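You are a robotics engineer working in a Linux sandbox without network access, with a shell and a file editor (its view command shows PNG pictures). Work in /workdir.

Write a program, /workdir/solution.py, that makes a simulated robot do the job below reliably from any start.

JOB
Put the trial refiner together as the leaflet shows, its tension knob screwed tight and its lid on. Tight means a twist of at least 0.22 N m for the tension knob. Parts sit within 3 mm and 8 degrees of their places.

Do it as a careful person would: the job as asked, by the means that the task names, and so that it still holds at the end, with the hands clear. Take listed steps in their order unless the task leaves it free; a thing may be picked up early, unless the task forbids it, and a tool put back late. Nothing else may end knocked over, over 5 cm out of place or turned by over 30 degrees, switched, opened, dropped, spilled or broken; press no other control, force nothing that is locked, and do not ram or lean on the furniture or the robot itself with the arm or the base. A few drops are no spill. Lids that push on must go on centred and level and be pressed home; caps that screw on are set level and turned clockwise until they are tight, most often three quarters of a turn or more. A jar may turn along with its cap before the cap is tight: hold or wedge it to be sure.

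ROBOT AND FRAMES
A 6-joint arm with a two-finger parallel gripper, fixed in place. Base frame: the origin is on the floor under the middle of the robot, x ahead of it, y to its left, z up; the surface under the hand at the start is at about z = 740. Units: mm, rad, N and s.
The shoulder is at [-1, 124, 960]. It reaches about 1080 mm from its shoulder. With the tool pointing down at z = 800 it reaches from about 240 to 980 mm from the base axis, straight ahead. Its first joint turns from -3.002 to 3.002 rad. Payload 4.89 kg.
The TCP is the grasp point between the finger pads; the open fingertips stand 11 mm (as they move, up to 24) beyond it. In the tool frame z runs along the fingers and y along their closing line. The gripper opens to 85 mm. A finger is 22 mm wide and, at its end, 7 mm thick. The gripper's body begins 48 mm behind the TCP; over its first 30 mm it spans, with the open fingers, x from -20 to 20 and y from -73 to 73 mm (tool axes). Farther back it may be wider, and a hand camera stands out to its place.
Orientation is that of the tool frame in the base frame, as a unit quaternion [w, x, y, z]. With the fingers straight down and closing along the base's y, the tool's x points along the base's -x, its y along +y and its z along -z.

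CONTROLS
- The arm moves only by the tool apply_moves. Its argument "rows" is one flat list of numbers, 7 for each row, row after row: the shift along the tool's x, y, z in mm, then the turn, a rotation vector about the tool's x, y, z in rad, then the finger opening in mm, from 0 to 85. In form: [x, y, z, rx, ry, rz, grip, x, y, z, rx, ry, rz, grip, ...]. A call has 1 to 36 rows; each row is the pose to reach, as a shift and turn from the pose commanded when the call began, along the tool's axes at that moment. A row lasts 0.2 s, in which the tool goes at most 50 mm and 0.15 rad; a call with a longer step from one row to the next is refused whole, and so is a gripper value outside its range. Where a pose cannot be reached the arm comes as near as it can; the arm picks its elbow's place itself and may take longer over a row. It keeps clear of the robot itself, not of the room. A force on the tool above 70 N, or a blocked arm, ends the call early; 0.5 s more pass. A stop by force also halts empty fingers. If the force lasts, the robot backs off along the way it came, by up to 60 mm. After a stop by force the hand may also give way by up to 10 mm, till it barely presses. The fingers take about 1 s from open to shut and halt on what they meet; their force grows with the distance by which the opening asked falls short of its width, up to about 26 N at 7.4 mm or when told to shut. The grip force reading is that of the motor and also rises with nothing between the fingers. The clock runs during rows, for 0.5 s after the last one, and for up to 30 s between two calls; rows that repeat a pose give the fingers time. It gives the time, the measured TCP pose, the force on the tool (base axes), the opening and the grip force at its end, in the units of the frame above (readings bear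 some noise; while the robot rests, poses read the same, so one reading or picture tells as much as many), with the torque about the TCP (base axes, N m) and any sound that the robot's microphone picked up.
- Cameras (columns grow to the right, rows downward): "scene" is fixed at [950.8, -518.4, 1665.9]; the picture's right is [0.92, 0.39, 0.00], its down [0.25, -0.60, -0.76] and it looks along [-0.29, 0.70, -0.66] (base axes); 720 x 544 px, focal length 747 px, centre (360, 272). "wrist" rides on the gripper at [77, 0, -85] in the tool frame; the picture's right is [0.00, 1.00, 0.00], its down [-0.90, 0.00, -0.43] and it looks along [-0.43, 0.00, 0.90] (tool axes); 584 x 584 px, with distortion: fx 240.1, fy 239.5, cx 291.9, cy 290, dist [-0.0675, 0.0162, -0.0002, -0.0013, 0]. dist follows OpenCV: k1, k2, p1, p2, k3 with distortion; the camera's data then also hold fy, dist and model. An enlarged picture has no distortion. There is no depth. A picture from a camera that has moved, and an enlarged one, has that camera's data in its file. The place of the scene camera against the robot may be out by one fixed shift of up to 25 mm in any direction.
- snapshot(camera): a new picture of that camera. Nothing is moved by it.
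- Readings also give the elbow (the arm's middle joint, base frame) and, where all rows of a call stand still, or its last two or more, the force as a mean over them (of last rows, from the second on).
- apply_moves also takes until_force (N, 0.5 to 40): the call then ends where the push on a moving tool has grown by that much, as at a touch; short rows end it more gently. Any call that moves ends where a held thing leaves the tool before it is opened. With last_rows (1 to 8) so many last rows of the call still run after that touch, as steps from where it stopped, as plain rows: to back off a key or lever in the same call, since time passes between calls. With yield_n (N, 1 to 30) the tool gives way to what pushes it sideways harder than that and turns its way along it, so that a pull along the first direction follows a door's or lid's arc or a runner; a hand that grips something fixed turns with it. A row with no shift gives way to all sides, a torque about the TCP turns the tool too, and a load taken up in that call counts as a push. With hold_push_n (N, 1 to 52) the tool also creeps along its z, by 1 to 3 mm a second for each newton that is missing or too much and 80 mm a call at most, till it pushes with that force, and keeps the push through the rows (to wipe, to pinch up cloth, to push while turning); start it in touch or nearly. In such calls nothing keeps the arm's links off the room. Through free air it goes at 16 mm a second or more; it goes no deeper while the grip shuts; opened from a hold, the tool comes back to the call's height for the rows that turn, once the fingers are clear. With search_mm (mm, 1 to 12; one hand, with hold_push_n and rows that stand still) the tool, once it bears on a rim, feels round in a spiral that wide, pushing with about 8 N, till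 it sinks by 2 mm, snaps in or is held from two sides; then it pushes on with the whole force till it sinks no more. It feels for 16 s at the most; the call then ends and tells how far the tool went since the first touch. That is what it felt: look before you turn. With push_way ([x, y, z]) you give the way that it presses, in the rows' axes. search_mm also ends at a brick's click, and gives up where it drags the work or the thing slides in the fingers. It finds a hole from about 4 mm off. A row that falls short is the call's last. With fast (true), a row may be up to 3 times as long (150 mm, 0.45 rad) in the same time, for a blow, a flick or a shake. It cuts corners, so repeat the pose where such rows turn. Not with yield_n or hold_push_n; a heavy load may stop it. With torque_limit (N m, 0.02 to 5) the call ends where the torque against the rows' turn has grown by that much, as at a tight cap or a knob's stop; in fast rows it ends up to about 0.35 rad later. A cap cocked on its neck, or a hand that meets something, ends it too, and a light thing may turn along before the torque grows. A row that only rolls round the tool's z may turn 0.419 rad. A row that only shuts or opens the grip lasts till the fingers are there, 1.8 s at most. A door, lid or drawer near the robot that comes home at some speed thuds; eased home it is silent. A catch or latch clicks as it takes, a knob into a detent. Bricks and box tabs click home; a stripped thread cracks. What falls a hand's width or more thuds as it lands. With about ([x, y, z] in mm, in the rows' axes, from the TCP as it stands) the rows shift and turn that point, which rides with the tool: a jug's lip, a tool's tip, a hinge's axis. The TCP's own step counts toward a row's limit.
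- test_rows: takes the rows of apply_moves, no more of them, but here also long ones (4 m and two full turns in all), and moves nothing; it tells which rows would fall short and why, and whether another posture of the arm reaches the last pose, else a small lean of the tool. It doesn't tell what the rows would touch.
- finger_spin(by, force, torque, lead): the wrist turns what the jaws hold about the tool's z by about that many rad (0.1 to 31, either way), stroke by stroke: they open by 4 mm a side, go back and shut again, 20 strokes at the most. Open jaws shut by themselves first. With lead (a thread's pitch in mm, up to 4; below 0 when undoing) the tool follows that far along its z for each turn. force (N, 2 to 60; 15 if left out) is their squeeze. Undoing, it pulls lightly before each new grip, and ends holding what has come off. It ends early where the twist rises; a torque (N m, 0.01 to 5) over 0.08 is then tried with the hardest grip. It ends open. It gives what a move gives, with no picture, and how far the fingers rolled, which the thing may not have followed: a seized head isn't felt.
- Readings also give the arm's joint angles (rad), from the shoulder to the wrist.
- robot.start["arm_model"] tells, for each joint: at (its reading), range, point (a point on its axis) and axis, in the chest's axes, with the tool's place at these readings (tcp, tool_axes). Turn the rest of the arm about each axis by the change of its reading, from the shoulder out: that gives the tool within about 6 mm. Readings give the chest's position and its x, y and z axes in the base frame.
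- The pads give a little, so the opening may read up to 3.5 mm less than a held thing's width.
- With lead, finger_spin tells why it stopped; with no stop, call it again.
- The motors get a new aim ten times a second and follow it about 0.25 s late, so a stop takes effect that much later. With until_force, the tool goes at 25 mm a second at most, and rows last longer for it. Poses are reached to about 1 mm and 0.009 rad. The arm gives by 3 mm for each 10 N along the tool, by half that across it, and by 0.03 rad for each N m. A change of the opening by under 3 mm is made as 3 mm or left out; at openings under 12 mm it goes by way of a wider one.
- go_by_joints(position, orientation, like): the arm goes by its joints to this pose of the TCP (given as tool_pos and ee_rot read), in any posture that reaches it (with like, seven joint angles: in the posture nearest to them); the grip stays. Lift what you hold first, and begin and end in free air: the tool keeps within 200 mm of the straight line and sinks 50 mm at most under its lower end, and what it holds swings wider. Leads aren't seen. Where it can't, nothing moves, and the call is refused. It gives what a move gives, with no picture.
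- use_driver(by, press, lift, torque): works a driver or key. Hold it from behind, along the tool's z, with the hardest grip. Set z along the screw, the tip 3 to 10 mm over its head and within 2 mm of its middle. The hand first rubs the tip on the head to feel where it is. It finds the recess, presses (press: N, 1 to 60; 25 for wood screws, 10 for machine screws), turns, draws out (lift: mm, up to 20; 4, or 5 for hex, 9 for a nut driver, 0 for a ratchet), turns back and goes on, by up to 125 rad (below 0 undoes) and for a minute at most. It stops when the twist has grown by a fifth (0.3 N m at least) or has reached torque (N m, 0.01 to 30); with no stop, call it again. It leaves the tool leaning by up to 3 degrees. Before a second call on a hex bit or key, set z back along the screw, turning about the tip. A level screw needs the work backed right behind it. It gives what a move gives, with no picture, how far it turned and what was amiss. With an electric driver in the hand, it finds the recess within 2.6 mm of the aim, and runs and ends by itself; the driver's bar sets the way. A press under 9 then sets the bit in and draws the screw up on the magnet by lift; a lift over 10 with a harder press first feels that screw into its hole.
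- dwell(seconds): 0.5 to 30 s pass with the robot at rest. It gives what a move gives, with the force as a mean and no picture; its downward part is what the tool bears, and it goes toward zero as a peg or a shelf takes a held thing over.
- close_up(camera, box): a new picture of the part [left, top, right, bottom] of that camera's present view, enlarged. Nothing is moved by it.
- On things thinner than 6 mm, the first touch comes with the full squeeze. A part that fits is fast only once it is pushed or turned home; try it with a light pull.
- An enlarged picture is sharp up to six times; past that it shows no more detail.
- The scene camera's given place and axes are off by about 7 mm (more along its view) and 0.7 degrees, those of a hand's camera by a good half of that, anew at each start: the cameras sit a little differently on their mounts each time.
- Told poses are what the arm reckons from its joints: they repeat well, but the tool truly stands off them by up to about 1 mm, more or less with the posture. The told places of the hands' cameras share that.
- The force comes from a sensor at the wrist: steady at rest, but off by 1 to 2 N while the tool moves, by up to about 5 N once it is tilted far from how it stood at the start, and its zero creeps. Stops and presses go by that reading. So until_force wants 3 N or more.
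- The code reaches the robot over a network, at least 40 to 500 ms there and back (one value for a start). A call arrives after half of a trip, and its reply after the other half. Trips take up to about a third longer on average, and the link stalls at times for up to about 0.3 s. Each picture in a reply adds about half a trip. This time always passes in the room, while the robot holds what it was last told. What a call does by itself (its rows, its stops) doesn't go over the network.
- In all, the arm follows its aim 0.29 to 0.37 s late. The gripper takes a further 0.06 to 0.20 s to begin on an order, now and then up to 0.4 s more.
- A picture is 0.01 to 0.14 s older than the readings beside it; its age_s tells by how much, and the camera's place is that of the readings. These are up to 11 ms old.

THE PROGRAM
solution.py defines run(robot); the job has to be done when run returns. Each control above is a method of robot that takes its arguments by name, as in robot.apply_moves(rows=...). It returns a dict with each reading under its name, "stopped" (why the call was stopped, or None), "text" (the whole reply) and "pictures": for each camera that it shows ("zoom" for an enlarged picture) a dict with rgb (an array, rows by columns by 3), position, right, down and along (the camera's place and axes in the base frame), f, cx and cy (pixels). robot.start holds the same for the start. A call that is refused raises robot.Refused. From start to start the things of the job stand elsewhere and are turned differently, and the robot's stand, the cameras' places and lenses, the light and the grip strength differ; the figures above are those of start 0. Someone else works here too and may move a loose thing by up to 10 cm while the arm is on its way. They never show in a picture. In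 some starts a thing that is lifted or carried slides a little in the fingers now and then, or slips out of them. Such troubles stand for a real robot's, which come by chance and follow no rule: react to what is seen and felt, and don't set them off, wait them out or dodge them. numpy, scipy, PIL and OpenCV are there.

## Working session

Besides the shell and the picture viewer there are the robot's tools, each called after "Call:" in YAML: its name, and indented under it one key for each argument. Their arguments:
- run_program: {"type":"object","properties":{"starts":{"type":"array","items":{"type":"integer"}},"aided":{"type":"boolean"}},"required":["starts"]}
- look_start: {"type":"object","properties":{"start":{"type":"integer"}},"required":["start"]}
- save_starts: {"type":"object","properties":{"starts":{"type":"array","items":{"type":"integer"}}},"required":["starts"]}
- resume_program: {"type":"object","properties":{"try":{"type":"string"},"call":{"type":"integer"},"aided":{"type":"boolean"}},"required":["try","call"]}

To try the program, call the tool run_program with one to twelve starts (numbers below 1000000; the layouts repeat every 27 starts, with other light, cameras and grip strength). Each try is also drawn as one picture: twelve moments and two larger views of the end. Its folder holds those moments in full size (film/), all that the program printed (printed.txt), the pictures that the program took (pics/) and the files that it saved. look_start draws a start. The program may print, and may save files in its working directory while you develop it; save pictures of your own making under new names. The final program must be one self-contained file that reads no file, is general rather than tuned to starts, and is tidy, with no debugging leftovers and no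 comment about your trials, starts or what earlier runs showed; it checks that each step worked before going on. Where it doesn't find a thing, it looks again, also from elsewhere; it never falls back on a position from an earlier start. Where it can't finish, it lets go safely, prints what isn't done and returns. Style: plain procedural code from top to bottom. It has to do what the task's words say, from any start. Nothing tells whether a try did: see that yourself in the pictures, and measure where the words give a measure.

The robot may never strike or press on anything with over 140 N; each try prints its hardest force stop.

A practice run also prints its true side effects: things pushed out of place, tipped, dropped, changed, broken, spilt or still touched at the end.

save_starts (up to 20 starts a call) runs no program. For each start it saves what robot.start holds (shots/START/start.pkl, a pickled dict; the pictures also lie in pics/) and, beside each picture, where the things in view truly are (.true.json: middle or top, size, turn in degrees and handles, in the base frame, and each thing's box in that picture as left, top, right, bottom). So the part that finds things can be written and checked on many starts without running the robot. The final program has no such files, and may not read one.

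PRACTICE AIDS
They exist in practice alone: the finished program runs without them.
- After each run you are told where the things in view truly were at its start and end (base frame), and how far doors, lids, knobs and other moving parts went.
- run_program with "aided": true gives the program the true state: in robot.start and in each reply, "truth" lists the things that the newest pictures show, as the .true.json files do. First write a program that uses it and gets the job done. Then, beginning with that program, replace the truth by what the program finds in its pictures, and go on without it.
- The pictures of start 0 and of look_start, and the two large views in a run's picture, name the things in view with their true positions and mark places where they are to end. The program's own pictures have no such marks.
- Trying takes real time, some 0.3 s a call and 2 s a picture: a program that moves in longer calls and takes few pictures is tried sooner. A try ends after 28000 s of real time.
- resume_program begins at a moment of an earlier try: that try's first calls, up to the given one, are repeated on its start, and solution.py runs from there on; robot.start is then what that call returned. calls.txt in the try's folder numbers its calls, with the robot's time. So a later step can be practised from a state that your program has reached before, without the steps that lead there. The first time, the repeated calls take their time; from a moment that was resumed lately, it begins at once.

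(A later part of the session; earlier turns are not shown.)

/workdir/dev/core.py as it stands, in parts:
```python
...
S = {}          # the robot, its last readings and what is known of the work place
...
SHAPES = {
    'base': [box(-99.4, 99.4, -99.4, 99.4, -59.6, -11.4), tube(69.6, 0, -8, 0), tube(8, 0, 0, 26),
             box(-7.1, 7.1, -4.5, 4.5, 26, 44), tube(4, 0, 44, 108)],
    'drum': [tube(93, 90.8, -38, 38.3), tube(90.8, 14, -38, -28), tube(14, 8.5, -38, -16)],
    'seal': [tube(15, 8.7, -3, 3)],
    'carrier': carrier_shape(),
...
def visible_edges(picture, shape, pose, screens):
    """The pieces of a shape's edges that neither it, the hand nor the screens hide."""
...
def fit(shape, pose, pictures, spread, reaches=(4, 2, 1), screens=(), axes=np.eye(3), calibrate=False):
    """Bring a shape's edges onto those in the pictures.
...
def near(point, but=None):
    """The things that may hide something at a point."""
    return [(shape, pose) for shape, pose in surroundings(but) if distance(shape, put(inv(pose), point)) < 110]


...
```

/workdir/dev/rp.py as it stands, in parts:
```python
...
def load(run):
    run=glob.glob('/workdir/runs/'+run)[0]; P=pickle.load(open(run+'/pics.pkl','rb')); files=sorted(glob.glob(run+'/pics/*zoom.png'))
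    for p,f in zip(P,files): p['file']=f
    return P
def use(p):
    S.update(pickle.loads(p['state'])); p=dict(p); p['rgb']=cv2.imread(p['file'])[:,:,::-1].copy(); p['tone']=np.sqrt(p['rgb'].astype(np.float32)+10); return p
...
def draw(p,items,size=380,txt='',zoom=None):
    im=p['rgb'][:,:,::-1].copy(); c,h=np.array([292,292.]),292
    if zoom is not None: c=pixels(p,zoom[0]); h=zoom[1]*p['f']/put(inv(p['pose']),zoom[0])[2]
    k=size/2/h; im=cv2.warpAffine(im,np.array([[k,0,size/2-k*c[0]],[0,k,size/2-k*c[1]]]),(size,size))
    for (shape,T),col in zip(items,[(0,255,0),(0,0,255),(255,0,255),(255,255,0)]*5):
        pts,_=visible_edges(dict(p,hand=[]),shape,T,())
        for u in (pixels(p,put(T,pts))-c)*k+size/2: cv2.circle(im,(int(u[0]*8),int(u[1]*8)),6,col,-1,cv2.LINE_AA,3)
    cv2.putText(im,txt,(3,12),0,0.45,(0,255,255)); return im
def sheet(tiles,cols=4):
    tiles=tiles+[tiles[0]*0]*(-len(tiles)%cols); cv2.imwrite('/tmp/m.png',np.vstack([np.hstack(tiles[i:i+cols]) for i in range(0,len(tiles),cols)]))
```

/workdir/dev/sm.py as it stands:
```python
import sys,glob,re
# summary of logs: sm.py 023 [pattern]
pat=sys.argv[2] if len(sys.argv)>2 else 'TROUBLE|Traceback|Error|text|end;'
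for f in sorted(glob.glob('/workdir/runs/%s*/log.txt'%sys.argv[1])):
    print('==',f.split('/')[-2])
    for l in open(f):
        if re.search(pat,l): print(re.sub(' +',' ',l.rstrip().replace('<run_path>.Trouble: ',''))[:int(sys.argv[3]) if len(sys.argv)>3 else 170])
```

```bash
cd /workdir && cat runs/023_start107/log.txt | sed 's/  */ /g' | cut -c1-200
```

```text
 18 26 base err [ -0.3 -0.4 -19.5] dyaw -0 tilt 0/0 mount [ 3.1 3.3 -2.5] [ 0.3 -0.2 0.1]
 37 59 survey leaflet(721,620) board(742,190) lid(399,571) drum(238,415) carrier(565,91) wiper(707,-61) wiper(748,32) seal(258,642) roller(658,389) roller(893,295) block(848,-8) knob(52,558) spring(30
 41 82 drum measured 0.59 err [ 0. -0.7 -0.7] dyaw 0 tilt 0/0 moved 1
 41 82 plan seats=1 cost 0.0 lean 0
 48 97 picked 3.6 3.6
 51 102 in hand 0.77 [0.7 1. 1. ] 0 0.72 [0.7 0.6 1.5] 0 err [ 0.3 -0.4 0.7] dyaw -0 tilt 1/1
 54 112 stop apply_moves stopped in row 12: guard [422.7, 412.6, 876.4] [0.7, -0.2, -6.8] 3.6
 54 115 lowered to 1.1
 61 129 seen 0.72 [-0.2 -0.1 0.2] [-0. 0. -0.] | seat err [ 0.7 -0.4 -0.5] dyaw 0 tilt 0/0
 65 139 seal measured 0.94 err [ 0.2 -0.7 1.1] dyaw -0 tilt 0/0 moved 0
 65 139 plan seats=1 cost 0.0 lean 0
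 71 152 picked 29.2 29.2
 74 158 in hand 0.96 [0.1 0.2 0.4] 0 0.96 [-0.1 0.2 0.7] 0 err [ 0.2 -0.6 0.9] dyaw -0 tilt 0/0
 76 166 lowered to 13.5
 83 180 seen 1.00 [ 0.1 -0.2 2.6] [ 0.3 0.3 -0. ] | seat err [-0.3 -0.4 -0.5] dyaw 0 tilt 0/0
 87 188 carrier measured 0.82 err [-0.1 -1.2 -0.3] dyaw 0 tilt 0/0 moved 3
 87 188 plan seats=1 cost 0.9 lean 0
 93 202 picked 24.0 24.0
 96 207 in hand 0.77 [-0.1 0.1 0. ] -0 0.77 [-0.1 0.1 0. ] -0 err [-0.1 -0.9 -0.3] dyaw -0 tilt 1/0
 99 217 stop apply_moves stopped in row 2: guard [483.9, 343.7, 873.5] [-0.3, -0.8, -0.3] 24.0
 99 218 lowered to 0.7
 105 232 pushed 70.3 {} [-4.4, -2.2, 19.0]
 112 246 seen 0.85 [0.6 0.6 0.4] [ 0.2 0. -0.2] | seat err [-0.3 -1.4 -0.5] dyaw -0 tilt 0/0
 116 256 roller measured 0.71 err [ 0.2 -0.6 -0.4] dyaw -0 tilt 90/0 moved 0
 116 256 plan seats=1 cost 2.5 lean 0
 122 270 picked 60.0 60.0
 126 276 in hand 0.83 [-0.5 0.2 -0.3] 0 0.82 [-0.6 0.1 -0.3] 0 err [ 0.2 -1.5 -0.6] dyaw 1 tilt 90/0
 127 276 follow [0.7 0.2] err [ 0.2 -1.3 -0.5] dyaw -0 tilt 0/0
 129 284 lowered to 10.3
 137 300 seen 0.67 [-2.3 1. 1.7] [-0.7 1. -0.1] | seat err [ 2.4 -1.7 -0.5] dyaw -0 tilt 90/2
 141 309 roller measured 0.67 err [ 0.3 -0.7 -0.2] dyaw -1 tilt 90/0 moved 1
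 141 309 plan seats=1 cost 2.5 lean 0
 147 323 picked 60.0 60.0
 150 329 in hand 0.87 [-0.6 0.1 -0. ] 1 0.86 [-0.8 -0. 0.4] 1 err [ 0.1 -0.9 -0.4] dyaw 0 tilt 90/0
 151 329 follow [0. 0.8] err [ 1. -0.8 -0.5] dyaw 0 tilt 0/0
 153 337 lowered to 8.4
 160 351 seen 0.80 [-2.5 0.4 1.2] [-0.2 -1. 0. ] | seat err [ 3.1 -1.2 -0.5] dyaw 0 tilt 90/7
 164 361 wiper measured 0.59 err [ 0.4 -0.5 0.4] dyaw 1 tilt 81/81 moved 1
 164 361 plan seats=1 cost 3.7 lean 26
 170 376 picked 36.8 36.8
 174 383 in hand 0.62 [-0.2 0. -0.1] -0 0.50 [-2. 0. -1.7] -7 err [ 0.9 -1.2 0.3] dyaw -0 tilt 0/1
 175 383 follow [ 0. -1.1] err [ 0.8 -0.7 -0.5] dyaw 0 tilt 0/0
 177 387 lowered to 23.9
 185 403 seen 0.75 [0.3 0.7 0.3] [0.5 0.6 0.2] | seat err [-0. -1.6 -0.5] dyaw -1 tilt 0/0
 189 412 wiper measured 0.66 err [ 0.8 -0.8 -0.6] dyaw 51 tilt 95/93 moved 2
 189 412 plan seats=1 cost 5.7 lean 50
 196 430 picked 37.2 37.2
 201 440 in hand 0.68 [-0. 0.2 0.1] -0 0.85 [-0.5 0.1 -1.7] -1 err [ 0.2 -0.3 2.5] dyaw -0 tilt 0/2
 202 440 follow [-0.8 -0.3] err [ 0.2 -1.2 -0.5] dyaw -0 tilt 0/0
 204 442 stop apply_moves stopped in row 8: guard [514.4, 396.1, 909.0] [1.1, 0.2, 0.2] 37.2
 207 447 in hand 0.77 [-0. 0. 0.2] 0 0.82 [-0.3 0.1 0.7] 1 err [-0.6 -0.5 1.8] dyaw -0 tilt 0/1
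 208 447 follow [ 1.1 -0.7] err [ 0.4 -1. -0.5] dyaw 0 tilt 0/0
 210 451 lowered to 26.6
 218 468 seen 0.77 [ 0.5 0.1 -0.3] [ 0.2 -1.5 -0.8] | seat err [-0. -0.8 -0.5] dyaw 1 tilt 0/0
 222 477 block measured 0.88 err [ 0.4 -0.6 0.8] dyaw 0 tilt 0/0 moved 1
 222 477 plan seats=1 cost 0.6 lean 0
 228 489 picked 24.0 24.0
 231 496 in hand 0.90 [-0.4 0.1 0.6] 0 0.86 [-0.7 0.1 -0. ] -4 err [ 0.1 -1.3 1.3] dyaw 0 tilt 0/0
 232 496 follow [0.1 0.5] err [ 0.6 -1.5 -0.5] dyaw -0 tilt 0/0
 234 498 stop apply_moves stopped in row 30: guard [483.8, 343.4, 884.4] [-0.1, -0.4, -0.2] 24.0
 234 505 lowered to 1.4
 242 520 seen 0.90 [0.3 0.5 1.3] [-0.9 -1.5 -0.2] | seat err [-0.4 -0.5 -0.5] dyaw 1 tilt 0/0
 246 530 spring measured 0.67 err [ 0.8 -0.4 -0.8] dyaw -0 tilt 0/0 moved 0
 246 530 plan seats=1 cost 0.9 lean 0
 249 537 TROUBLE <run_path>.Trouble: the spring is not where it was measured
 256 549 spring measured 0.62 err [ 0.9 -1. -0.4] dyaw -0 tilt 0/0 moved 67
 256 549 plan seats=1 cost 0.9 lean 0
 262 563 picked 17.6 17.6
 265 569 in hand 0.92 [0.1 0.2 0.3] -1 0.96 [-0.9 0.1 1.3] -3 err [ 0.3 -0.7 -0.7] dyaw 0 tilt 0/0
 267 570 stop apply_moves stopped in row 24: guard [483.5, 343.7, 905.9] [-0.2, -0.4, -0.2] 17.6
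 267 576 lowered to 0.1
 274 589 seen 0.87 [-0.5 -0.2 2.1] [0.2 0.5 0. ] | seat err [ 0.7 -0.4 -0.5] dyaw 0 tilt 0/0
 290 615 survey leaflet(721,620) board(742,190) lid(398,570) collar(693,-51) knob(52,559)
 294 624 collar measured 0.91 err [ 0.7 -0.9 0.7] dyaw -0 tilt 0/0 moved 0
 294 624 plan seats=1 cost 0.0 lean 0
 300 638 picked 25.6 25.2
 303 644 in hand 1.00 [-0. 0.2 0.1] 0 0.99 [-0.2 0.2 0.4] -0 err [ 0. -1.3 0.5] dyaw 0 tilt 0/0
 305 645 stop apply_moves stopped in row 14: guard [483.3, 344.0, 922.1] [0.0, -0.4, -0.1] 25.2
 305 649 lowered to 1.6
 312 661 seen 0.96 [-0.4 0.4 1.7] [-0.1 -0.7 0. ] | seat err [ 0.7 -1.4 -0.5] dyaw 0 tilt 0/0
 316 670 knob measured 0.93 err [ 0.4 -1.3 -0.6] dyaw -0 tilt 0/0 moved 0
 316 670 plan seats=1 cost 0.0 lean 0
 322 684 picked 32.0 32.0
 325 690 in hand 0.89 [-0. 0.2 -0.1] 0 0.87 [ 0.1 0.1 -0.2] 1 err [-0.1 -0.8 -0.7] dyaw -0 tilt 1/1
 327 692 stop apply_moves stopped in row 7: guard [484.1, 344.1, 951.8] [-0.7, -0.7, -0.2] 32.0
 327 694 lowered to 0.3
 328 696 pushed 142.3 {} [-1.6, -1.2, 6.1]
 331 803 stop finger_spin it turns too hard, or the strokes slip, at about 0.20 N m [483.1, 343.6, 945.8] [-1.0, -1.1, -0.2] 48.0
 332 875 TROUBLE <run_path>.Trouble: the knob did not come tight
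 351 908 survey leaflet(721,620) board(742,190) lid(398,570) knob(790,-313)
 364 944 knob measured None
 381 972 survey leaflet(721,620) board(742,190) lid(397,573) knob(806,-306)
 394 1008 knob measured None
 410 1033 survey leaflet(721,620) board(742,190) lid(397,570) knob(1106,-12)
 426 1072 knob measured None
 426 1072 TROUBLE <run_path>.Trouble: the knob was not found
 445 1115 knob measured None
 463 1144 survey leaflet(721,620) board(742,190) lid(400,570) knob(1111,2)
 479 1182 knob measured None
 497 1212 survey leaflet(721,620) board(742,190) lid(396,571) knob(1148,39)
 513 1251 knob measured None
 530 1279 survey leaflet(721,620) board(742,190) lid(399,572) knob(983,-134)
 546 1318 knob measured None
 546 1318 TROUBLE <run_path>.Trouble: the knob was not found
 565 1361 knob measured None
 582 1388 survey leaflet(721,620) board(742,190) lid(396,573)
 598 1415 survey leaflet(721,620) board(742,190) lid(397,570) knob(805,-304)
 611 1450 knob measured None
 627 1476 survey leaflet(721,620) board(742,190) lid(396,571) knob(1055,-65)
 644 1516 knob measured None
 644 1516 TROUBLE <run_path>.Trouble: the knob was not found
 664 1560 knob measured None
 682 1588 survey leaflet(721,620) board(742,190) lid(395,572)
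 698 1615 survey leaflet(721,620) board(742,190) lid(396,570) knob(921,-184)
 714 1653 knob measured None
 730 1678 survey leaflet(721,620) board(742,190) lid(399,570) knob(1078,-43)
 747 1718 knob measured None
 747 1718 TROUBLE <run_path>.Trouble: the knob was not found
 767 1762 knob measured None
 785 1790 survey leaflet(721,620) board(742,190) lid(399,570)
 801 1817 survey leaflet(721,620) board(742,190) lid(397,573)
 818 1846 survey leaflet(721,620) board(742,190) lid(396,571)
 818 1846 TROUBLE <run_path>.Trouble: the knob was not found
 820 1850 end; real 2655 s, cpu 143 s
```

```bash
cd /workdir && python3 dev/sm.py 023 'TROUBLE|in hand|seen|measured' 175 | grep -v '^==.*107' | sed -n 1,200p | awk 'BEGIN{p=0} /start82/{p=1} p' | cut -c1-170 | head -120
```

```text
== 023_start82
 41 88 drum measured 0.61 err [ 0.3 -0. -1.2] dyaw -0 tilt 0/0 moved 2
 51 110 in hand 0.79 [ 0.7 -1. 0.8] 0 0.72 [ 0.8 -0.7 1.2] -0 err [ 1.3 -0.1 -0.7] dyaw 0 tilt 1/1
 61 139 seen 0.71 [-0.4 -0.2 0.2] [-0. -0.2 0. ] | seat err [ 0.9 0.6 -1. ] dyaw 0 tilt 0/0
 65 149 seal measured 0.92 err [ 0.4 -0.2 0.1] dyaw 0 tilt 0/0 moved 0
 74 170 in hand 0.97 [0. 0.1 0.1] 0 0.97 [-0. 0.1 0.2] 0 err [ 1.2 -0.1 0.1] dyaw -0 tilt 0/0
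 83 193 seen 0.99 [ 0.6 -0.6 3.8] [ 0.2 0.5 -0. ] | seat err [-0.1 0.6 -3. ] dyaw 0 tilt 0/1
 87 202 carrier measured 0.85 err [ 0.1 0.8 -0.8] dyaw -0 tilt 0/0 moved 2
 96 222 in hand 0.82 [-0.7 -0.1 0. ] -0 0.82 [-0.7 -0.1 0. ] -0 err [-0.3 0.7 -1.2] dyaw -1 tilt 0/1
 111 260 seen 0.84 [ 0.5 -0.6 0.5] [ 0.1 0.1 -0.1] | seat err [-0.1 0.6 -1. ] dyaw 0 tilt 0/0
 115 271 roller measured 0.59 err [ 0. -0.6 -0.9] dyaw -1 tilt 90/0 moved 2
 124 292 in hand 0.84 [-0.4 -0. 0.4] 0 0.88 [-0.7 -0.1 0.8] 0 err [ 0.8 -0.4 0.3] dyaw -1 tilt 90/0
 134 314 seen 0.82 [-0. 0.5 2. ] [ 0.3 -0.5 0. ] | seat err [ 0.8 -0.7 -1. ] dyaw 0 tilt 90/1
 138 324 roller measured 0.61 err [ 0.8 -0. -0.1] dyaw -1 tilt 90/0 moved 1
 149 353 in hand 0.83 [-0.6 -0. 0.2] 0 0.86 [-0.9 -0. 0.9] 1 err [ 0.7 -0. 0.2] dyaw -0 tilt 90/1
 159 375 seen 0.81 [-0.4 0. 1.1] [0.6 0.2 0. ] | seat err [ 0.7 0. -1. ] dyaw 1 tilt 90/7
 163 385 wiper measured 0.75 err [ 0.3 0.1 -1.5] dyaw -0 tilt 81/81 moved 1
 174 440 in hand 0.64 [ 0.1 0.2 -0.2] -0 0.67 [-0.8 0.1 -0.8] 2 err [ 0.5 -0.2 -0.6] dyaw 0 tilt 81/81
 183 457 wiper measured 0.69 err [ 0.7 -0.1 -0.4] dyaw -1 tilt 81/81 moved 1
 193 480 in hand 0.66 [-0.5 -0. -0. ] 0 0.58 [-0.9 0. -2.6] -4 err [ 0.7 -0.1 -0.2] dyaw -1 tilt 0/1
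 203 499 seen 0.72 [-1. 0.9 -0.2] [ 0.9 -1.2 0.1] | seat err [ 1.1 -1.3 -1. ] dyaw -0 tilt 0/0
 207 509 wiper measured 0.57 err [ 0.9 -0.4 -0.2] dyaw 0 tilt 81/81 moved 0
 218 536 in hand 0.74 [-0. 0.2 0.2] -0 0.78 [-0.1 0.1 0.5] 0 err [ 0.4 -0.1 0.6] dyaw -0 tilt 1/1
 228 554 seen 0.80 [-0.5 1.3 -0.2] [-0. 2.5 0.4] | seat err [ 0.3 -0.7 -1. ] dyaw -0 tilt 0/0
 232 564 block measured 0.92 err [ 0.6 0.8 -0.3] dyaw -0 tilt 0/0 moved 0
 241 583 in hand 0.98 [-0.5 0.1 0.5] 0 0.99 [-0.8 0.1 0.8] 1 err [ 0.3 0.2 -0.6] dyaw -0 tilt 1/0
 251 605 seen 0.86 [-0.7 0.5 1.4] [-0.8 0.7 -0.1] | seat err [ 0.7 -0.1 -1. ] dyaw -0 tilt 0/0
 255 615 spring measured 0.62 err [ 1.1 -0.6 -0.8] dyaw 0 tilt 0/0 moved 1
 264 635 in hand 0.88 [-0.4 0.1 0.2] -1 0.94 [-1.5 0. 1.3] -3 err [ 0.3 0.3 -0.3] dyaw 0 tilt 1/1
 273 656 seen 0.88 [-0. 0.1 1.6] [ 0.7 -0.7 -0. ] | seat err [ 0.9 0.6 -1. ] dyaw 0 tilt 0/0
 277 666 collar measured 0.94 err [-0.1 0.2 0.3] dyaw -0 tilt 0/0 moved 0
 286 688 in hand 1.00 [-0.1 0.1 0.4] 0 1.00 [-0.5 0.1 1. ] -0 err [0.6 0.2 0.9] dyaw -0 tilt 0/0
 295 706 seen 0.96 [ 0.3 -0.3 1.1] [0.1 0.4 0. ] | seat err [-0.1 0.6 -1. ] dyaw 0 tilt 0/0
 299 715 knob measured 0.92 err [ 0.5 -0.3 -1.5] dyaw 1 tilt 0/0 moved 1
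 309 736 in hand 0.71 [-0. 0.1 0.2] 0 0.74 [-0.1 0.1 0.2] 1 err [ 0.2 -0.2 -1.5] dyaw 1 tilt 0/0
 322 938 seen 0.38 [-0. 0.7 -1. ] [-0.3 -0.4 0.5] | seat err [ 0.9 0.6 -1. ] dyaw -22 tilt 0/0
 326 947 lid measured 0.44 err [ 0.3 0.1 -0.8] dyaw -0 tilt 0/0 moved 2
 335 967 in hand 0.65 [-0.3 -0. -0.1] 0 0.64 [-0.3 0. -0.1] 0 err [ 1.2 0.2 -0.5] dyaw 0 tilt 0/0
 345 990 seen 0.69 [-0.3 -0.6 0.2] [0.1 0.2 0. ] | seat err [ 0.9 0.6 -1. ] dyaw 0 tilt 0/0
== 023_start84
 41 85 drum measured 0.58 err [-0.6 -0. -0.4] dyaw -0 tilt 0/0 moved 2
 52 108 in hand 0.26 [ 0. -0.3 -0.1] 0 0.22 [ 1.2 -0.1 3.4] 4 err [-2.8 -2.1 7.8] dyaw 0 tilt 1/5
 62 137 seen 0.60 [ 0.6 -0.4 0.2] [-0.1 0. 0. ] | seat err [-0.6 0.7 0. ] dyaw 0 tilt 0/0
 66 146 seal measured 0.91 err [0.2 0.5 1.3] dyaw -0 tilt 0/0 moved 1
 75 166 in hand 0.90 [-0.1 0.1 0.1] 0 0.90 [-0.3 0.1 0.4] -0 err [-0.5 0.5 1.2] dyaw -0 tilt 0/0
 84 189 seen 1.00 [ 0.2 -0.4 3.9] [-0.3 0.1 -0. ] | seat err [-0.6 0.7 -2. ] dyaw 0 tilt 0/0
 88 199 carrier measured 0.73 err [-0.7 -0.1 0.7] dyaw -0 tilt 0/0 moved 1
 98 222 in hand 0.76 [0.1 0. 0.3] -0 0.76 [0.1 0. 0.3] -0 err [-0.4 0.5 0.9] dyaw -0 tilt 0/0
 114 264 seen 0.81 [ 0.9 -0.2 0.8] [ 0.1 0. -0. ] | seat err [-1.6 0.7 0. ] dyaw -0 tilt 0/0
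 118 274 roller measured 0.60 err [-0.7 -0.2 1.1] dyaw -1 tilt 90/0 moved 4
 129 300 in hand 0.76 [-0.6 0. 0.2] 0 0.83 [-0.9 -0. 0.7] 0 err [-0.5 0.2 1.1] dyaw -0 tilt 90/0
 139 320 seen 0.66 [-2.7 -1. 1.1] [-0.5 0.1 0.1] | seat err [2.5 1.6 0. ] dyaw -2 tilt 90/7
 143 331 roller measured 0.59 err [-1.2 0.3 0.4] dyaw -0 tilt 90/0 moved 1
 154 360 in hand 0.81 [-0.6 0. -0. ] 1 0.80 [-0.9 -0. 0.4] 1 err [-0.2 -0.3 0.7] dyaw -0 tilt 90/0
 165 384 seen 0.65 [-0.5 1. 3.2] [ 0.7 -0.5 0. ] | seat err [ 0.5 -0.8 0. ] dyaw 1 tilt 90/2
 169 393 wiper measured 0.62 err [-1. 0.1 0.9] dyaw -0 tilt 81/81 moved 0
 181 421 in hand 0.62 [-1.1 0. -0.1] -0 0.71 [-1.3 0. -0.6] -2 err [0.5 0.9 1.4] dyaw 0 tilt 0/0
 192 444 seen 0.73 [-0.2 1. 0.8] [-0.5 2.7 -0. ] | seat err [0.7 0.4 0. ] dyaw 0 tilt 0/0
 196 454 wiper measured 0.60 err [-0.4 -0.3 -0.2] dyaw -0 tilt 81/81 moved 1
 207 484 in hand 0.62 [-0.7 -0. -0.5] 1 0.53 [-0.4 0.1 -5.5] -6 err [-0.5 -0.3 -0.5] dyaw 0 tilt 1/1
 217 503 seen 0.75 [-1.1 2. 1.4] [0.2 2.5 0. ] | seat err [-0.2 -0.2 0. ] dyaw -0 tilt 0/0
 221 513 block measured 0.72 err [-1.3 0.4 1. ] dyaw -0 tilt 0/0 moved 2
 230 534 in hand 0.95 [-0.3 0. 0.7] 0 0.80 [-1. 0. 1.4] -1 err [ 0.2 -0.1 1.5] dyaw -0 tilt 1/0
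 240 556 seen 0.76 [ 0.2 -0.6 1.1] [-0.9 -0. -0.2] | seat err [-0.3 0.4 0. ] dyaw -0 tilt 0/0
 245 566 spring measured 0.62 err [ 0.3 0.7 -0.1] dyaw 0 tilt 0/0 moved 0
 254 587 in hand 0.88 [-0.2 0.1 -0.1] -0 0.95 [-0.4 0.1 -0.9] -5 err [-0.6 -0.3 -0.4] dyaw 0 tilt 0/0
 263 608 seen 0.89 [-0.3 -0.1 1.4] [-0.1 -0.4 -0. ] | seat err [-0.6 0.7 0. ] dyaw 0 tilt 0/0
 267 617 collar measured 0.89 err [-1. 0.2 1.2] dyaw 0 tilt 0/0 moved 1
 277 640 in hand 0.98 [-0.2 0.1 -0. ] -0 0.98 [-0.5 0.1 0.3] -0 err [-0.1 0.4 1.6] dyaw -0 tilt 1/0
 286 658 seen 0.96 [-0.1 -0.2 2. ] [-0.2 0.5 -0. ] | seat err [-0.6 0.7 0. ] dyaw 0 tilt 0/0
 290 668 knob measured 0.84 err [-0.6 0.9 0.3] dyaw 1 tilt 0/0 moved 1
 299 688 in hand 0.82 [-0.1 0.1 0.3] 1 0.82 [-0.1 0. 0.4] 1 err [-0.7 0.2 0.9] dyaw -0 tilt 0/0
 312 886 seen 0.39 [ 0.8 -0.1 4.9] [-0.5 -0.2 -0.3] | seat err [-0.6 -0.3 0. ] dyaw 27 tilt 0/0
 316 895 lid measured 0.49 err [-0.5 -0. 0.6] dyaw -0 tilt 0/0 moved 0
 325 915 in hand 0.64 [-0.4 -0.1 0. ] 0 0.64 [-0.5 -0.1 0. ] 0 err [-0.7 0.6 0.8] dyaw -0 tilt 0/0
 335 938 seen 0.56 [ 0.6 -0.9 0.6] [-0.1 -0.1 -0. ] | seat err [-0.6 0.7 0. ] dyaw 0 tilt 0/0
== 023_start86
 41 92 drum measured 0.54 err [-0.2 0.3 -0.7] dyaw 0 tilt 0/0 moved 2
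 52 116 in hand 0.73 [-0.8 0.7 1.2] -0 0.71 [-0.9 0.4 1.7] -0 err [-0.8 -0.4 0.1] dyaw -0 tilt 1/1
 62 145 seen 0.68 [-0.3 0.4 0.2] [-0.1 0. 0. ] | seat err [ 0.1 0.6 -0.7] dyaw -0 tilt 0/0
 66 156 seal measured 0.91 err [-1.1 -0.2 0.2] dyaw 0 tilt 0/0 moved 0
 75 179 in hand 0.94 [ 0.1 -0.3 0. ] 0 0.94 [ 0.2 -0.2 -0. ] 0 err [-0.7 0.2 0.5] dyaw -0 tilt 0/1
 84 203 seen 1.00 [0.2 0. 1.2] [-0.3 0.2 0. ] | seat err [-0.9 0.6 -0.7] dyaw -0 tilt 0/1
 88 212 carrier measured 0.78 err [-1.1 0.7 -0.6] dyaw 0 tilt 0/0 moved 1
 97 232 in hand 0.76 [ 0.7 -0.3 1.6] -0 0.77 [ 0.7 -0.3 1.7] -0 err [-0.7 0.5 2.1] dyaw -0 tilt 0/0
 113 275 seen 0.88 [-0.4 0.3 0.3] [-0. -0.1 0.3] | seat err [ 0.1 0.6 -0.7] dyaw -1 tilt 0/0
 117 286 roller measured 0.64 err [-1.2 0.5 -1. ] dyaw -0 tilt 90/0 moved 0
 127 310 in hand 0.78 [-0.2 -0.4 -0.4] 0 0.81 [ 0. -0.2 -0.7] 0 err [-0.9 0.7 -0.9] dyaw 0 tilt 90/0
 137 333 seen 0.77 [0.4 0.1 1. ] [-0.8 -0.6 -0.1] | seat err [-0.8 -0. -0.7] dyaw -0 tilt 90/0
 141 342 roller measured 0.66 err [-1.2 0.9 -1.4] dyaw -0 tilt 89/7 moved 8
 150 362 in hand 0.39 [0.1 0.5 0.4] -0 0.82 [ 0.1 -0.3 4.8] -0 err [-0.7 -0. -0.1] dyaw -0 tilt 89/8
 161 389 seen 0.76 [ 1.5 -0.5 0.9] [-0.9 0.4 0.1] | seat err [-2.1 0.8 -0.7] dyaw -0 tilt 90/7
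 165 399 wiper measured 0.71 err [-1.2 -0.3 -0.7] dyaw 40 tilt 96/93 moved 4
 169 414 TROUBLE the wiper is not where it was measured
 177 432 wiper measured 0.67 err [-0.5 0.3 -1. ] dyaw -0 tilt 81/81 moved 0
 188 461 in hand 0.97 [ 0.1 -0. -0.1] -0 0.97 [ 0.1 -0. -0.8] -1 err [-0.3 0.3 -0.4] dyaw -0 tilt 0/1
 199 484 seen 0.78 [-1. -0.8 -0.8] [ 0.2 -0.2 0.4] | seat err [ 0.1 1.5 -0.7] dyaw -0 tilt 0/0
 203 493 wiper measured 0.74 err [-1.1 -0.3 -0.7] dyaw 40 tilt 96/93 moved 0
 207 508 TROUBLE the wiper is not where it was measured
 216 527 wiper measured 0.72 err [-1.1 -0.2 -0.6] dyaw 40 tilt 97/93 moved 0
 220 542 TROUBLE the wiper is not where it was measured
 229 561 wiper measured 0.73 err [-0.9 -0.3 -1.1] dyaw 40 tilt 96/93 moved 0
 233 575 TROUBLE the wiper is not where it was measured
 242 594 wiper measured 0.75 err [-1. -0.3 -0.9] dyaw 40 tilt 96/93 moved 0
 246 609 TROUBLE the wiper is not where it was measured
 255 628 wiper measured 0.68 err [-1.1 -0.1 -0.8] dyaw 40 tilt 96/93 moved 0
 267 659 in hand 0.70 [ 0.6 -0.3 0.7] 0 0.54 [ 0.1 -0.2 -0.9] -2 err [-1.1 1. 1. ] dyaw -0 tilt 0/3
 277 679 seen 0.77 [-1.8 -0. 0.4] [-1. -2. 0.6] | seat err [-0.1 1.4 -0.7] dyaw 0 tilt 0/0
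 281 690 block measured 0.78 err [-0.8 0.2 0.2] dyaw -0 tilt 0/0 moved 0
 292 716 in hand 0.89 [-0.3 -0.2 0.3] 1 0.89 [-0.5 -0.2 0.5] 1 err [-0.8 0.5 0.2] dyaw 0 tilt 0/0
 303 744 seen 0.88 [-0. 0.5 0.3] [-0.6 0.5 -0. ] | seat err [-0.6 0.5 -0.7] dyaw -0 tilt 0/0
 307 754 spring measured 0.69 err [-0.7 0.5 -0.3] dyaw 0 tilt 0/0 moved 0
 316 776 in hand 0.93 [-0.5 -0.1 -0.2] -1 0.91 [ 0.4 -0.1 -1.8] -4 err [-1. 0.8 -0.2] dyaw 0 tilt 0/0
 325 798 seen 0.89 [0.7 1.2 2.2] [-1. 0.7 0. ] | seat err [-0.9 -0.4 -0.7] dyaw -0 tilt 0/0
 329 808 collar measured 0.93 err [-1.3 0.2 -0.3] dyaw 0 tilt 0/0 moved 0
 338 828 in hand 0.99 [ 0.6 -0.3 0.1] -0 0.99 [ 1.1 -0.2 -0.5] -0 err [-0.8 1.5 0.4] dyaw -0 tilt 0/0
 348 851 seen 0.98 [-0.4 -0.2 1.1] [ 0.2 -0.1 0. ] | seat err [ 0.1 0.6 -0.7] dyaw -0 tilt 0/0
 352 861 knob measured 0.83 err [-0.8 0.1 -1.1] dyaw 1 tilt 0/0 moved 0
 362 887 in hand 0.73 [ 0.1 -0.2 -0.1] -0 0.71 [-0. -0. -0.6] 2 err [-1. 0.9 -1.3] dyaw 0 tilt 0/1
 371 904 knob measured 0.87 err [-0.5 0.6 -1.1] dyaw 1 tilt 0/0 moved 0
```

```bash
cd /workdir && ls runs/023_start107 runs/023_start107/film; grep -n "finger_spin" runs/023_start*/calls.txt | cut -c1-300; cat runs/023_start107/printed.txt | head
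```

```text
runs/023_start107:
calls.txt
film
film.png
log.txt
pics
pics.pkl
printed.txt
solution.py

runs/023_start107/film:
00_0s.png
01_48s.png
02_97s.png
03_166s.png
04_261s.png
05_412s.png
06_576s.png
07_874s.png
08_1080s.png
09_1331s.png
10_1560s.png
11_1851s.png
runs/023_start107/calls.txt:329:329 748.4 s finger_spin
runs/023_start107/calls.txt:330:330 803.1 s finger_spin
runs/023_start107/calls.txt:331:331 873.7 s finger_spin
runs/023_start82/calls.txt:313:313 797.6 s finger_spin
runs/023_start82/calls.txt:314:314 853.8 s finger_spin
runs/023_start82/calls.txt:315:315 911.3 s finger_spin
runs/023_start82/calls.txt:316:316 927.1 s finger_spin
runs/023_start84/calls.txt:303:303 748.5 s finger_spin
runs/023_start84/calls.txt:304:304 804.3 s finger_spin
runs/023_start84/calls.txt:305:305 861.3 s finger_spin
runs/023_start84/calls.txt:306:306 876.0 s finger_spin
runs/023_start86/calls.txt:384:384 985.2 s finger_spin
runs/023_start86/calls.txt:385:385 1040.3 s finger_spin
runs/023_start86/calls.txt:386:386 1096.4 s finger_spin
runs/023_start86/calls.txt:387:387 1113.8 s finger_spin
runs/023_start88/calls.txt:300:300 804.7 s finger_spin
runs/023_start88/calls.txt:301:301 861.1 s finger_spin
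runs/023_start88/calls.txt:302:302 917.6 s finger_spin
runs/023_start88/calls.txt:303:303 935.6 s finger_spin
runs/023_start93/calls.txt:368:368 917.0 s finger_spin
runs/023_start93/calls.txt:369:369 974.9 s finger_spin
runs/023_start93/calls.txt:370:370 1031.1 s finger_spin
runs/023_start93/calls.txt:371:371 1045.7 s finger_spin
spring: the spring is not where it was measured
knob: the knob did not come tight
knob: the knob was not found
knob: the knob was not found
knob: the knob was not found
knob: the knob was not found
knob: the knob was not found
Not done: knob, lid
```

```bash
cd /workdir && for s in 82 84 86 88 93; do echo == $s; grep -A14 "knob measured" runs/023_start$s/log.txt | grep -v "lid\|plan\|in hand" | sed 's/  */ /g' | cut -c1-170 | head -22; done
```

```text
== 82
 299 715 knob measured 0.92 err [ 0.5 -0.3 -1.5] dyaw 1 tilt 0/0 moved 1
 306 730 picked 32.0 32.0
 311 738 stop apply_moves stopped in row 7: guard [418.2, -413.5, 950.7] [0.2, 0.4, 1.0] 32.0
 311 740 lowered to 0.1
 312 743 pushed 141.6 {} [-0.5, 1.7, 7.5]
 316 911 stop finger_spin the twist at the wrist rose to the torque asked for [418.3, -414.3, 946.2] [0.8, 0.4, 0.3] 47.9
 322 938 seen 0.38 [-0. 0.7 -1. ] [-0.3 -0.4 0.5] | seat err [ 0.9 0.6 -1. ] dyaw -22 tilt 0/0
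 332 961 picked 54.0 54.0
 337 968 stop apply_moves stopped in row 24: guard [417.9, -414.4, 913.9] [0.9, 0.5, 0.4] 54.0
 337 974 lowered to 0.5
== 84
 290 668 knob measured 0.84 err [-0.6 0.9 0.3] dyaw 1 tilt 0/0 moved 1
 296 681 picked 31.8 31.8
 301 690 stop apply_moves stopped in row 7: guard [672.3, -372.7, 952.9] [0.2, 0.0, 0.5] 31.8
 301 692 lowered to 0.8
 302 694 pushed 142.8 {} [-0.8, 0.6, 6.3]
 306 861 stop finger_spin the twist at the wrist rose to the torque asked for [672.1, -372.6, 948.2] [-0.4, -0.1, 0.5] 47.9
 312 886 seen 0.39 [ 0.8 -0.1 4.9] [-0.5 -0.2 -0.3] | seat err [-0.6 -0.3 0. ] dyaw 27 tilt 0/0
 322 909 picked 53.9 53.9
 327 917 stop apply_moves stopped in row 24: guard [672.6, -373.6, 914.7] [-0.9, 0.4, 1.3] 53.9
 327 922 lowered to 0.7
== 86
 352 861 knob measured 0.83 err [-0.8 0.1 -1.1] dyaw 1 tilt 0/0 moved 0
 358 876 picked 31.9 31.9
 364 891 lowered to -0.1
 371 904 knob measured 0.87 err [-0.5 0.6 -1.1] dyaw 1 tilt 0/0 moved 0
 377 919 picked 31.9 31.9
 382 926 stop apply_moves stopped in row 7: guard [462.5, 533.3, 950.7] [-0.2, -0.6, 1.1] 31.9
 382 929 lowered to 0.1
 383 931 pushed 141.5 {} [-1.3, -1.7, 9.4]
 387 1096 stop finger_spin the twist at the wrist rose to the torque asked for [462.7, 533.1, 943.7] [-0.3, -0.1, -0.6] 48.1
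 393 1126 seen 0.89 [ 0.1 0.2 -0.1] [ 2.3 -0.3 -0.8] | seat err [-0.9 0.6 -0.7] dyaw 1 tilt 0/0
 403 1150 picked 52.8 52.8
 408 1158 stop apply_moves stopped in row 24: guard [462.7, 533.9, 914.4] [0.1, -0.5, 0.2] 52.8
 408 1164 lowered to 0.4
== 88
 287 721 knob measured 0.95 err [-0.2 -0.2 -0.8] dyaw 0 tilt 0/0 moved 0
 293 736 picked 31.8 31.8
 298 746 stop apply_moves stopped in row 7: guard [869.0, 7.9, 950.6] [0.6, 0.0, 0.9] 31.8
 298 749 lowered to -0.5
 299 751 pushed 140.8 {} [-0.1, 0.2, 8.4]
 303 918 stop finger_spin the twist at the wrist rose to the torque asked for [869.1, 8.0, 944.7] [0.3, 0.3, 0.1] 48.1
 309 948 seen 0.91 [-0.5 0.1 0.7] [ 1.7 -0.2 -5.8] | seat err [-0.6 -0.2 -0.2] dyaw 8 tilt 0/0
 319 973 picked 53.6 53.6
 324 987 lowered to 0.1
 325 989 pushed 104.8 {} [-3.2, 0.2, 13.8]
== 93
 354 834 knob measured 0.91 err [ 1.1 0.3 -0.4] dyaw 0 tilt 0/0 moved 2
 361 850 picked 32.1 32.1
 366 858 stop apply_moves stopped in row 7: guard [588.8, 489.5, 951.5] [0.1, 0.4, 1.0] 32.1
 366 860 lowered to 0.5
 367 862 pushed 141.8 {} [-1.0, -0.4, 8.8]
 371 1031 stop finger_spin the twist at the wrist rose to the torque asked for [588.7, 489.3, 946.8] [0.0, -0.8, 0.2] 48.0
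 377 1058 seen 0.40 [0.9 0.1 3.8] [ 0.9 -0. -1. ] | seat err [ 0.9 -0.3 -0.4] dyaw 26 tilt 0/0
 387 1080 picked 53.1 53.1
 392 1087 stop apply_moves stopped in row 24: guard [587.9, 489.7, 914.5] [-1.0, 0.1, 0.1] 53.1
 392 1093 lowered to 0.7
```

```bash
cd /workdir
cat > solution.py <<'E'
import numpy as np
def show(tag, r):
    print(tag, r['stopped'], r['tool_pos'], 'T', r['torque'], 'F', r['ft_force'], 'w', r['grip_width'], r['finger_force'], 'q', r['joint angles'][-1] if 'joint angles' in r else '')
def run(robot):
    print(list(robot.start))
    r = robot.finger_spin(by=4*np.pi, force=15, torque=0.3, lead=1.25); print(r['text'][:900])
    robot.close_up(camera='wrist', box=[192,100,392,300])
    r = robot.apply_moves(rows=[0,0,0,0,0,0,0]*4); show('shut', r)
    robot.close_up(camera='wrist', box=[192,100,392,300])
    for k in range(10):
        r = robot.apply_moves(rows=[v for i in (1,2,3,4) for v in (0,0,0,0,0,0.03*i,0)]); show('roll', r)
        if abs(r['torque'][2]) > 0.4: break
    robot.close_up(camera='wrist', box=[192,100,392,300])
    r = robot.apply_moves(rows=[0,0,0,0,0,0,48]*4); show('open', r)
    robot.close_up(camera='wrist', box=[192,100,392,300])
    r = robot.apply_moves(rows=[0,0,-40,0,0,0,48]*1); show('up', r)
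E
```

```text
(no output)
```

Call:
resume_program:
  try: "023_start107"
  call: 330
  aided: true

```text
start 107: the program ran to its end; ended at 871 s after 13 calls; force stops 0; side effects: none; picture: runs/024_start107/film.png
truly, at the start (base frame, mm): trial refiner base middle [484.0, 343.0, 829.0], turned -48.0 degrees; refiner drum middle [238.0, 417.0, 778.0], turned -50.0 degrees; spindle seal middle [259.0, 644.0, 743.0], turned -17.0 degrees; stone carrier middle [564.0, 89.0, 749.0], turned -31.0 degrees; granite roller middle [658.0, 390.0, 770.0], turned 148.0 degrees; drum wiper middle [704.0, -62.0, 750.0], turned 154.0 degrees; granite roller middle [894.0, 295.0, 770.0], turned 128.0 degrees; drum wiper middle [747.0, 34.0, 746.0], turned 119.0 degrees; pressure block middle [848.0, -8.0, 747.0], turned -55.0 degrees; tension spring middle [307.0, 676.0, 753.0], turned -138.0 degrees; spring collar middle [694.0, -51.0, 744.0], turned -94.0 degrees; drum lid middle [397.0, 573.0, 754.0], turned -43.0 degrees; tension knob middle [53.0, 560.0, 755.0], turned 122.0 degrees
truly, at the end (base frame, mm): trial refiner base middle [484.0, 343.0, 829.0], turned -48.0 degrees; refiner drum middle [483.0, 343.0, 848.0], turned -69.0 degrees; spindle seal middle [484.0, 343.0, 835.0], turned -46.0 degrees; stone carrier middle [483.0, 344.0, 847.0], turned -53.0 degrees; granite roller middle [456.0, 381.0, 850.0], turned 128.0 degrees; drum wiper middle [530.0, 380.0, 848.0], turned -53.0 degrees; granite roller middle [510.0, 309.0, 850.0], turned 128.0 degrees; drum wiper middle [437.0, 309.0, 848.0], turned 127.0 degrees; pressure block middle [484.0, 344.0, 863.0], turned -53.0 degrees; tension spring middle [483.0, 343.0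, 883.0], turned -166.0 degrees; spring collar middle [483.0, 344.0, 899.0], turned -55.0 degrees; drum lid middle [397.0, 573.0, 754.0], turned -43.0 degrees; tension knob middle [484.0, 343.0, 918.0], turned 69.0 degrees; draining board middle [742.0, 191.0, 752.0], turned -45.0 degrees; leaflet middle [723.0, 621.0, 873.0], turned -48.0 degrees
['stopped', 'text', 'clock', 'tool_pos', 'ee_rot', 'ft_force', 'mean force', 'torque', 'grip_width', 'finger_force', 'joint angles', 'elbow', 'chest position', 'chest axes', 'fingers rolled', 'strokes', 'truth', 'pictures', 'arm_model']
clock: 858.2
tool_pos: [483.7, 343.3, 945.5]
ee_rot: [0.004, -0.358, 0.934, 0.004]
ft_force: [-0.6, -1.2, -1.3]
mean force: [-0.59, -1.06, -1.26]
torque: [0.2, -0.09, 0.02]
grip_width: 48.0
finger_force: 0.1
joint angles: [0.429, 0.197, 0.0, 1.88, 2.086, 1.562, -0.304]
elbow: [133.1, 41.1, 1377.1]
chest position: [0.0, 0.2, 960.2]
chest axes: [[1.0, 0.0, 0.0], [0.0, 1.0, 0.0], [0.0, 0.0, 1.0]]
fingers rolled: 12.566
strokes: 6
shut None [483.7, 343.3, 945.6] T [0.2, -0.09, 0.03] F [-0.8, -1.2, -0.9] w 32.0 31.2 q -0.304
roll None [483.7, 343.3, 945.6] T [0.16, -0.01, 0.16] F [0.0, -1.0, -1.1] w 32.0 30.9 q -0.19
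roll None [483.7, 343.3, 945.5] T [0.09, -0.1, 0.24] F [-0.8, -0.7, -0.6] w 32.0 30.4 q -0.072
roll None [483.7, 343.2, 945.5] T [-0.11, -0.11, 0.24] F [0.5, -0.7, -0.8] w 32.0 30.7 q 0.045
roll None [483.7, 343.2, 945.5] T [-0.19, -0.18, 0.3] F [-1.6, -1.3, 0.6] w 32.0 31.2 q 0.164
roll None [483.7, 343.2, 945.5] T [-0.06, -0.08, 0.42] F [-0.4, 0.0, -0.6] w 32.0 31.0 q 0.283
open None [483.7, 343.1, 945.5] T [0.14, 0.0, 0.02] F [0.0, -0.7, -0.9] w 48.0 0.0 q 0.291
up None [483.0, 342.2, 985.8] T [0.11, -0.1, -0.01] F [-0.8, -0.5, -1.2] w 48.0 0.0 q 0.29
```

```bash
cd /workdir
sed 's/  */ /g' runs/023_start93/log.txt | cut -c1-170 | sed -n '14,34p'; echo; grep -B3 -A3 "TROUBLE.*wiper" runs/023_start93/log.txt | sed 's/  */ /g' | cut -c1-150; sed -n 96,112p runs/023_start93/calls.txt
```

```text
 76 168 plan seats=1 cost 0.0 lean 0
 82 182 picked 29.7 29.7
 85 189 in hand 0.94 [-0.4 -0.1 -0.1] 0 0.94 [-0.4 -0.1 -0. ] 0 err [-0. 0.2 0.8] dyaw 0 tilt 0/0
 87 198 lowered to 13.7
 94 212 seen 0.98 [0.5 0. 4.2] [ 0.5 0.1 -0. ] | seat err [-0.1 -0.3 -3.4] dyaw -0 tilt 0/0
 98 221 carrier measured 0.76 err [ 0.5 -0.6 0.3] dyaw -1 tilt 0/0 moved 2
 98 221 plan seats=1 cost 1.2 lean 0
 104 233 stop apply_moves stopped in row 6: the held thing left the tool [670.6, 260.9, 800.2] [-0.3, 0.4, 0.3] 0.0
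 104 235 TROUBLE <run_path>.Trouble: the carrier has slipped out of the fingers
 109 245 carrier measured 0.78 err [0. 0.1 0.1] dyaw -1 tilt 0/0 moved 0
 109 245 plan seats=1 cost 1.2 lean 0
 115 259 picked 24.3 24.3
 118 265 in hand 0.79 [-0.1 -0.2 -0. ] -0 0.79 [-0.2 -0.2 0. ] -0 err [ 0.4 -0.3 -0.5] dyaw 0 tilt 0/0
 120 267 stop apply_moves stopped in row 36: guard [589.0, 489.5, 875.9] [0.5, 0.9, 0.7] 24.3
 120 275 lowered to 2.7
 126 290 pushed 70.1 {} [-2.9, -1.9, 19.4]
 134 306 seen 0.80 [0.6 0.2 0.6] [ 0.1 0.1 -0.5] | seat err [-0.1 -0.3 -0.4] dyaw -0 tilt 0/0
 138 316 roller measured 0.64 err [ 0.2 -0.5 -0.2] dyaw 0 tilt 90/0 moved 1
 138 316 plan seats=1 cost 5.0 lean 15
 145 336 picked 60.0 60.0
 149 345 in hand 0.93 [-0.5 -0.1 -0. ] -0 0.91 [-0.6 -0.1 0.2] 0 err [ 0.4 -0.1 0.1] dyaw -0 tilt 90/0

 185 433 seen 0.72 [-0.2 -0. 1.3] [ 0.7 -1.1 -0. ] | seat err [ 0.5 -0.4 -0.4] dyaw 0 tilt 90/0
 189 442 wiper measured 0.72 err [ 0. 0. -0.] dyaw -1 tilt 83/81 moved 2
 189 442 plan seats=0 cost 5.8 lean 38
 193 460 TROUBLE <run_path>.Trouble: the wiper is not where it was measured
 201 477 wiper measured 0.61 err [ 0.6 -0.2 0.7] dyaw 0 tilt 80/81 moved 3
 201 477 plan seats=1 cost 5.1 lean 35
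 207 495 picked 36.9 36.9
--
 222 524 seen 0.75 [-1.1 -0.1 0.3] [ 0. -0.2 0.4] | seat err [ 1.1 -0.2 -0.4] dyaw -1 tilt 0/0
 226 533 wiper measured 0.71 err [-0.1 -0. 0.5] dyaw -1 tilt 83/81 moved 0
 226 533 plan seats=0 cost 5.6 lean 39
 230 552 TROUBLE <run_path>.Trouble: the wiper is not where it was measured
 238 569 wiper measured 0.72 err [-0. -0.1 0.4] dyaw -1 tilt 83/81 moved 0
 238 569 plan seats=0 cost 5.6 lean 38
 245 595 picked 38.1 38.1
96 215.9 s close_up
97 220.8 s apply_moves
98 220.9 s close_up
99 224.2 s apply_moves
100 227.4 s apply_moves
101 227.5 s close_up
102 230.9 s apply_moves
103 232.9 s apply_moves
104 234.9 s apply_moves
105 237.4 s apply_moves
106 240.2 s apply_moves
107 240.3 s close_up
108 245.2 s apply_moves
109 245.2 s close_up
110 248.3 s apply_moves
111 251.6 s apply_moves
112 251.7 s close_up
```

```bash
cd /workdir && cat > dev/t12.py <<'E'
from rp import *
tiles=[]
for run,ns in (('023_start86',(169,207,220,259)),('023_start93',None)):
    P=load(run)
    log=[int(l.split()[0]) for l in open(glob.glob('/workdir/runs/'+run)[0]+'/log.txt') if 'TROUBLE' in l and 'wiper' in l]
    for n in (ns or log):
        c=[p for p in P if p['label']=='pick' and abs(p['n']-n)<2]
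        if not c: continue
        p=use(c[0]); k=min(range(len(S['loose'])),key=lambda k:norm((S['loose'][k][1]-p['tool'])[:3,3])); kind,pose=S['loose'][k]
        screens=near(pose[:3,3],pose)
        seen,still=fit(SHAPES[kind],pose,[p],[3,3,.3,.004,.004,.05],(3,2,1),screens)
        print(run,n,kind,still,(seen-pose)[:3,3],len(visible_edges(p,SHAPES[kind],pose,screens)[0]))
        tiles.append(draw(p,[(SHAPES[kind],pose)],txt='%s %d %.2f'%(run,n,still)))
P=load('023_start84'); p=use([p for p in P if p['label']=='regauge'][0]); tiles.append(draw(p,[(SHAPES['drum'],p['tool']@S['held']['held'])],txt='drum slid'))
P=load('023_start86'); p=use([p for p in P if p['label']=='regauge' and p['n']==150][0]); tiles.append(draw(p,[(SHAPES['roller'],p['tool']@S['held']['held'])],txt='roller slid'))
sheet(tiles)
E
cd dev && python3 t12.py
```

```text
023_start86 169 wiper 0.7116187 [0.4  3.3  0.03] 105
023_start86 207 wiper 0.68600106 [0.42 4.27 0.34] 104
023_start86 220 wiper 0.83327764 [0.38 4.26 0.42] 103
023_start86 259 wiper 0.6034126 [-0.36  1.24 -0.05] 120
023_start93 193 wiper 0.61050236 [-0.96  2.85  0.07] 142
023_start93 230 wiper 0.5490034 [-0.67  2.54  0.06] 142
```

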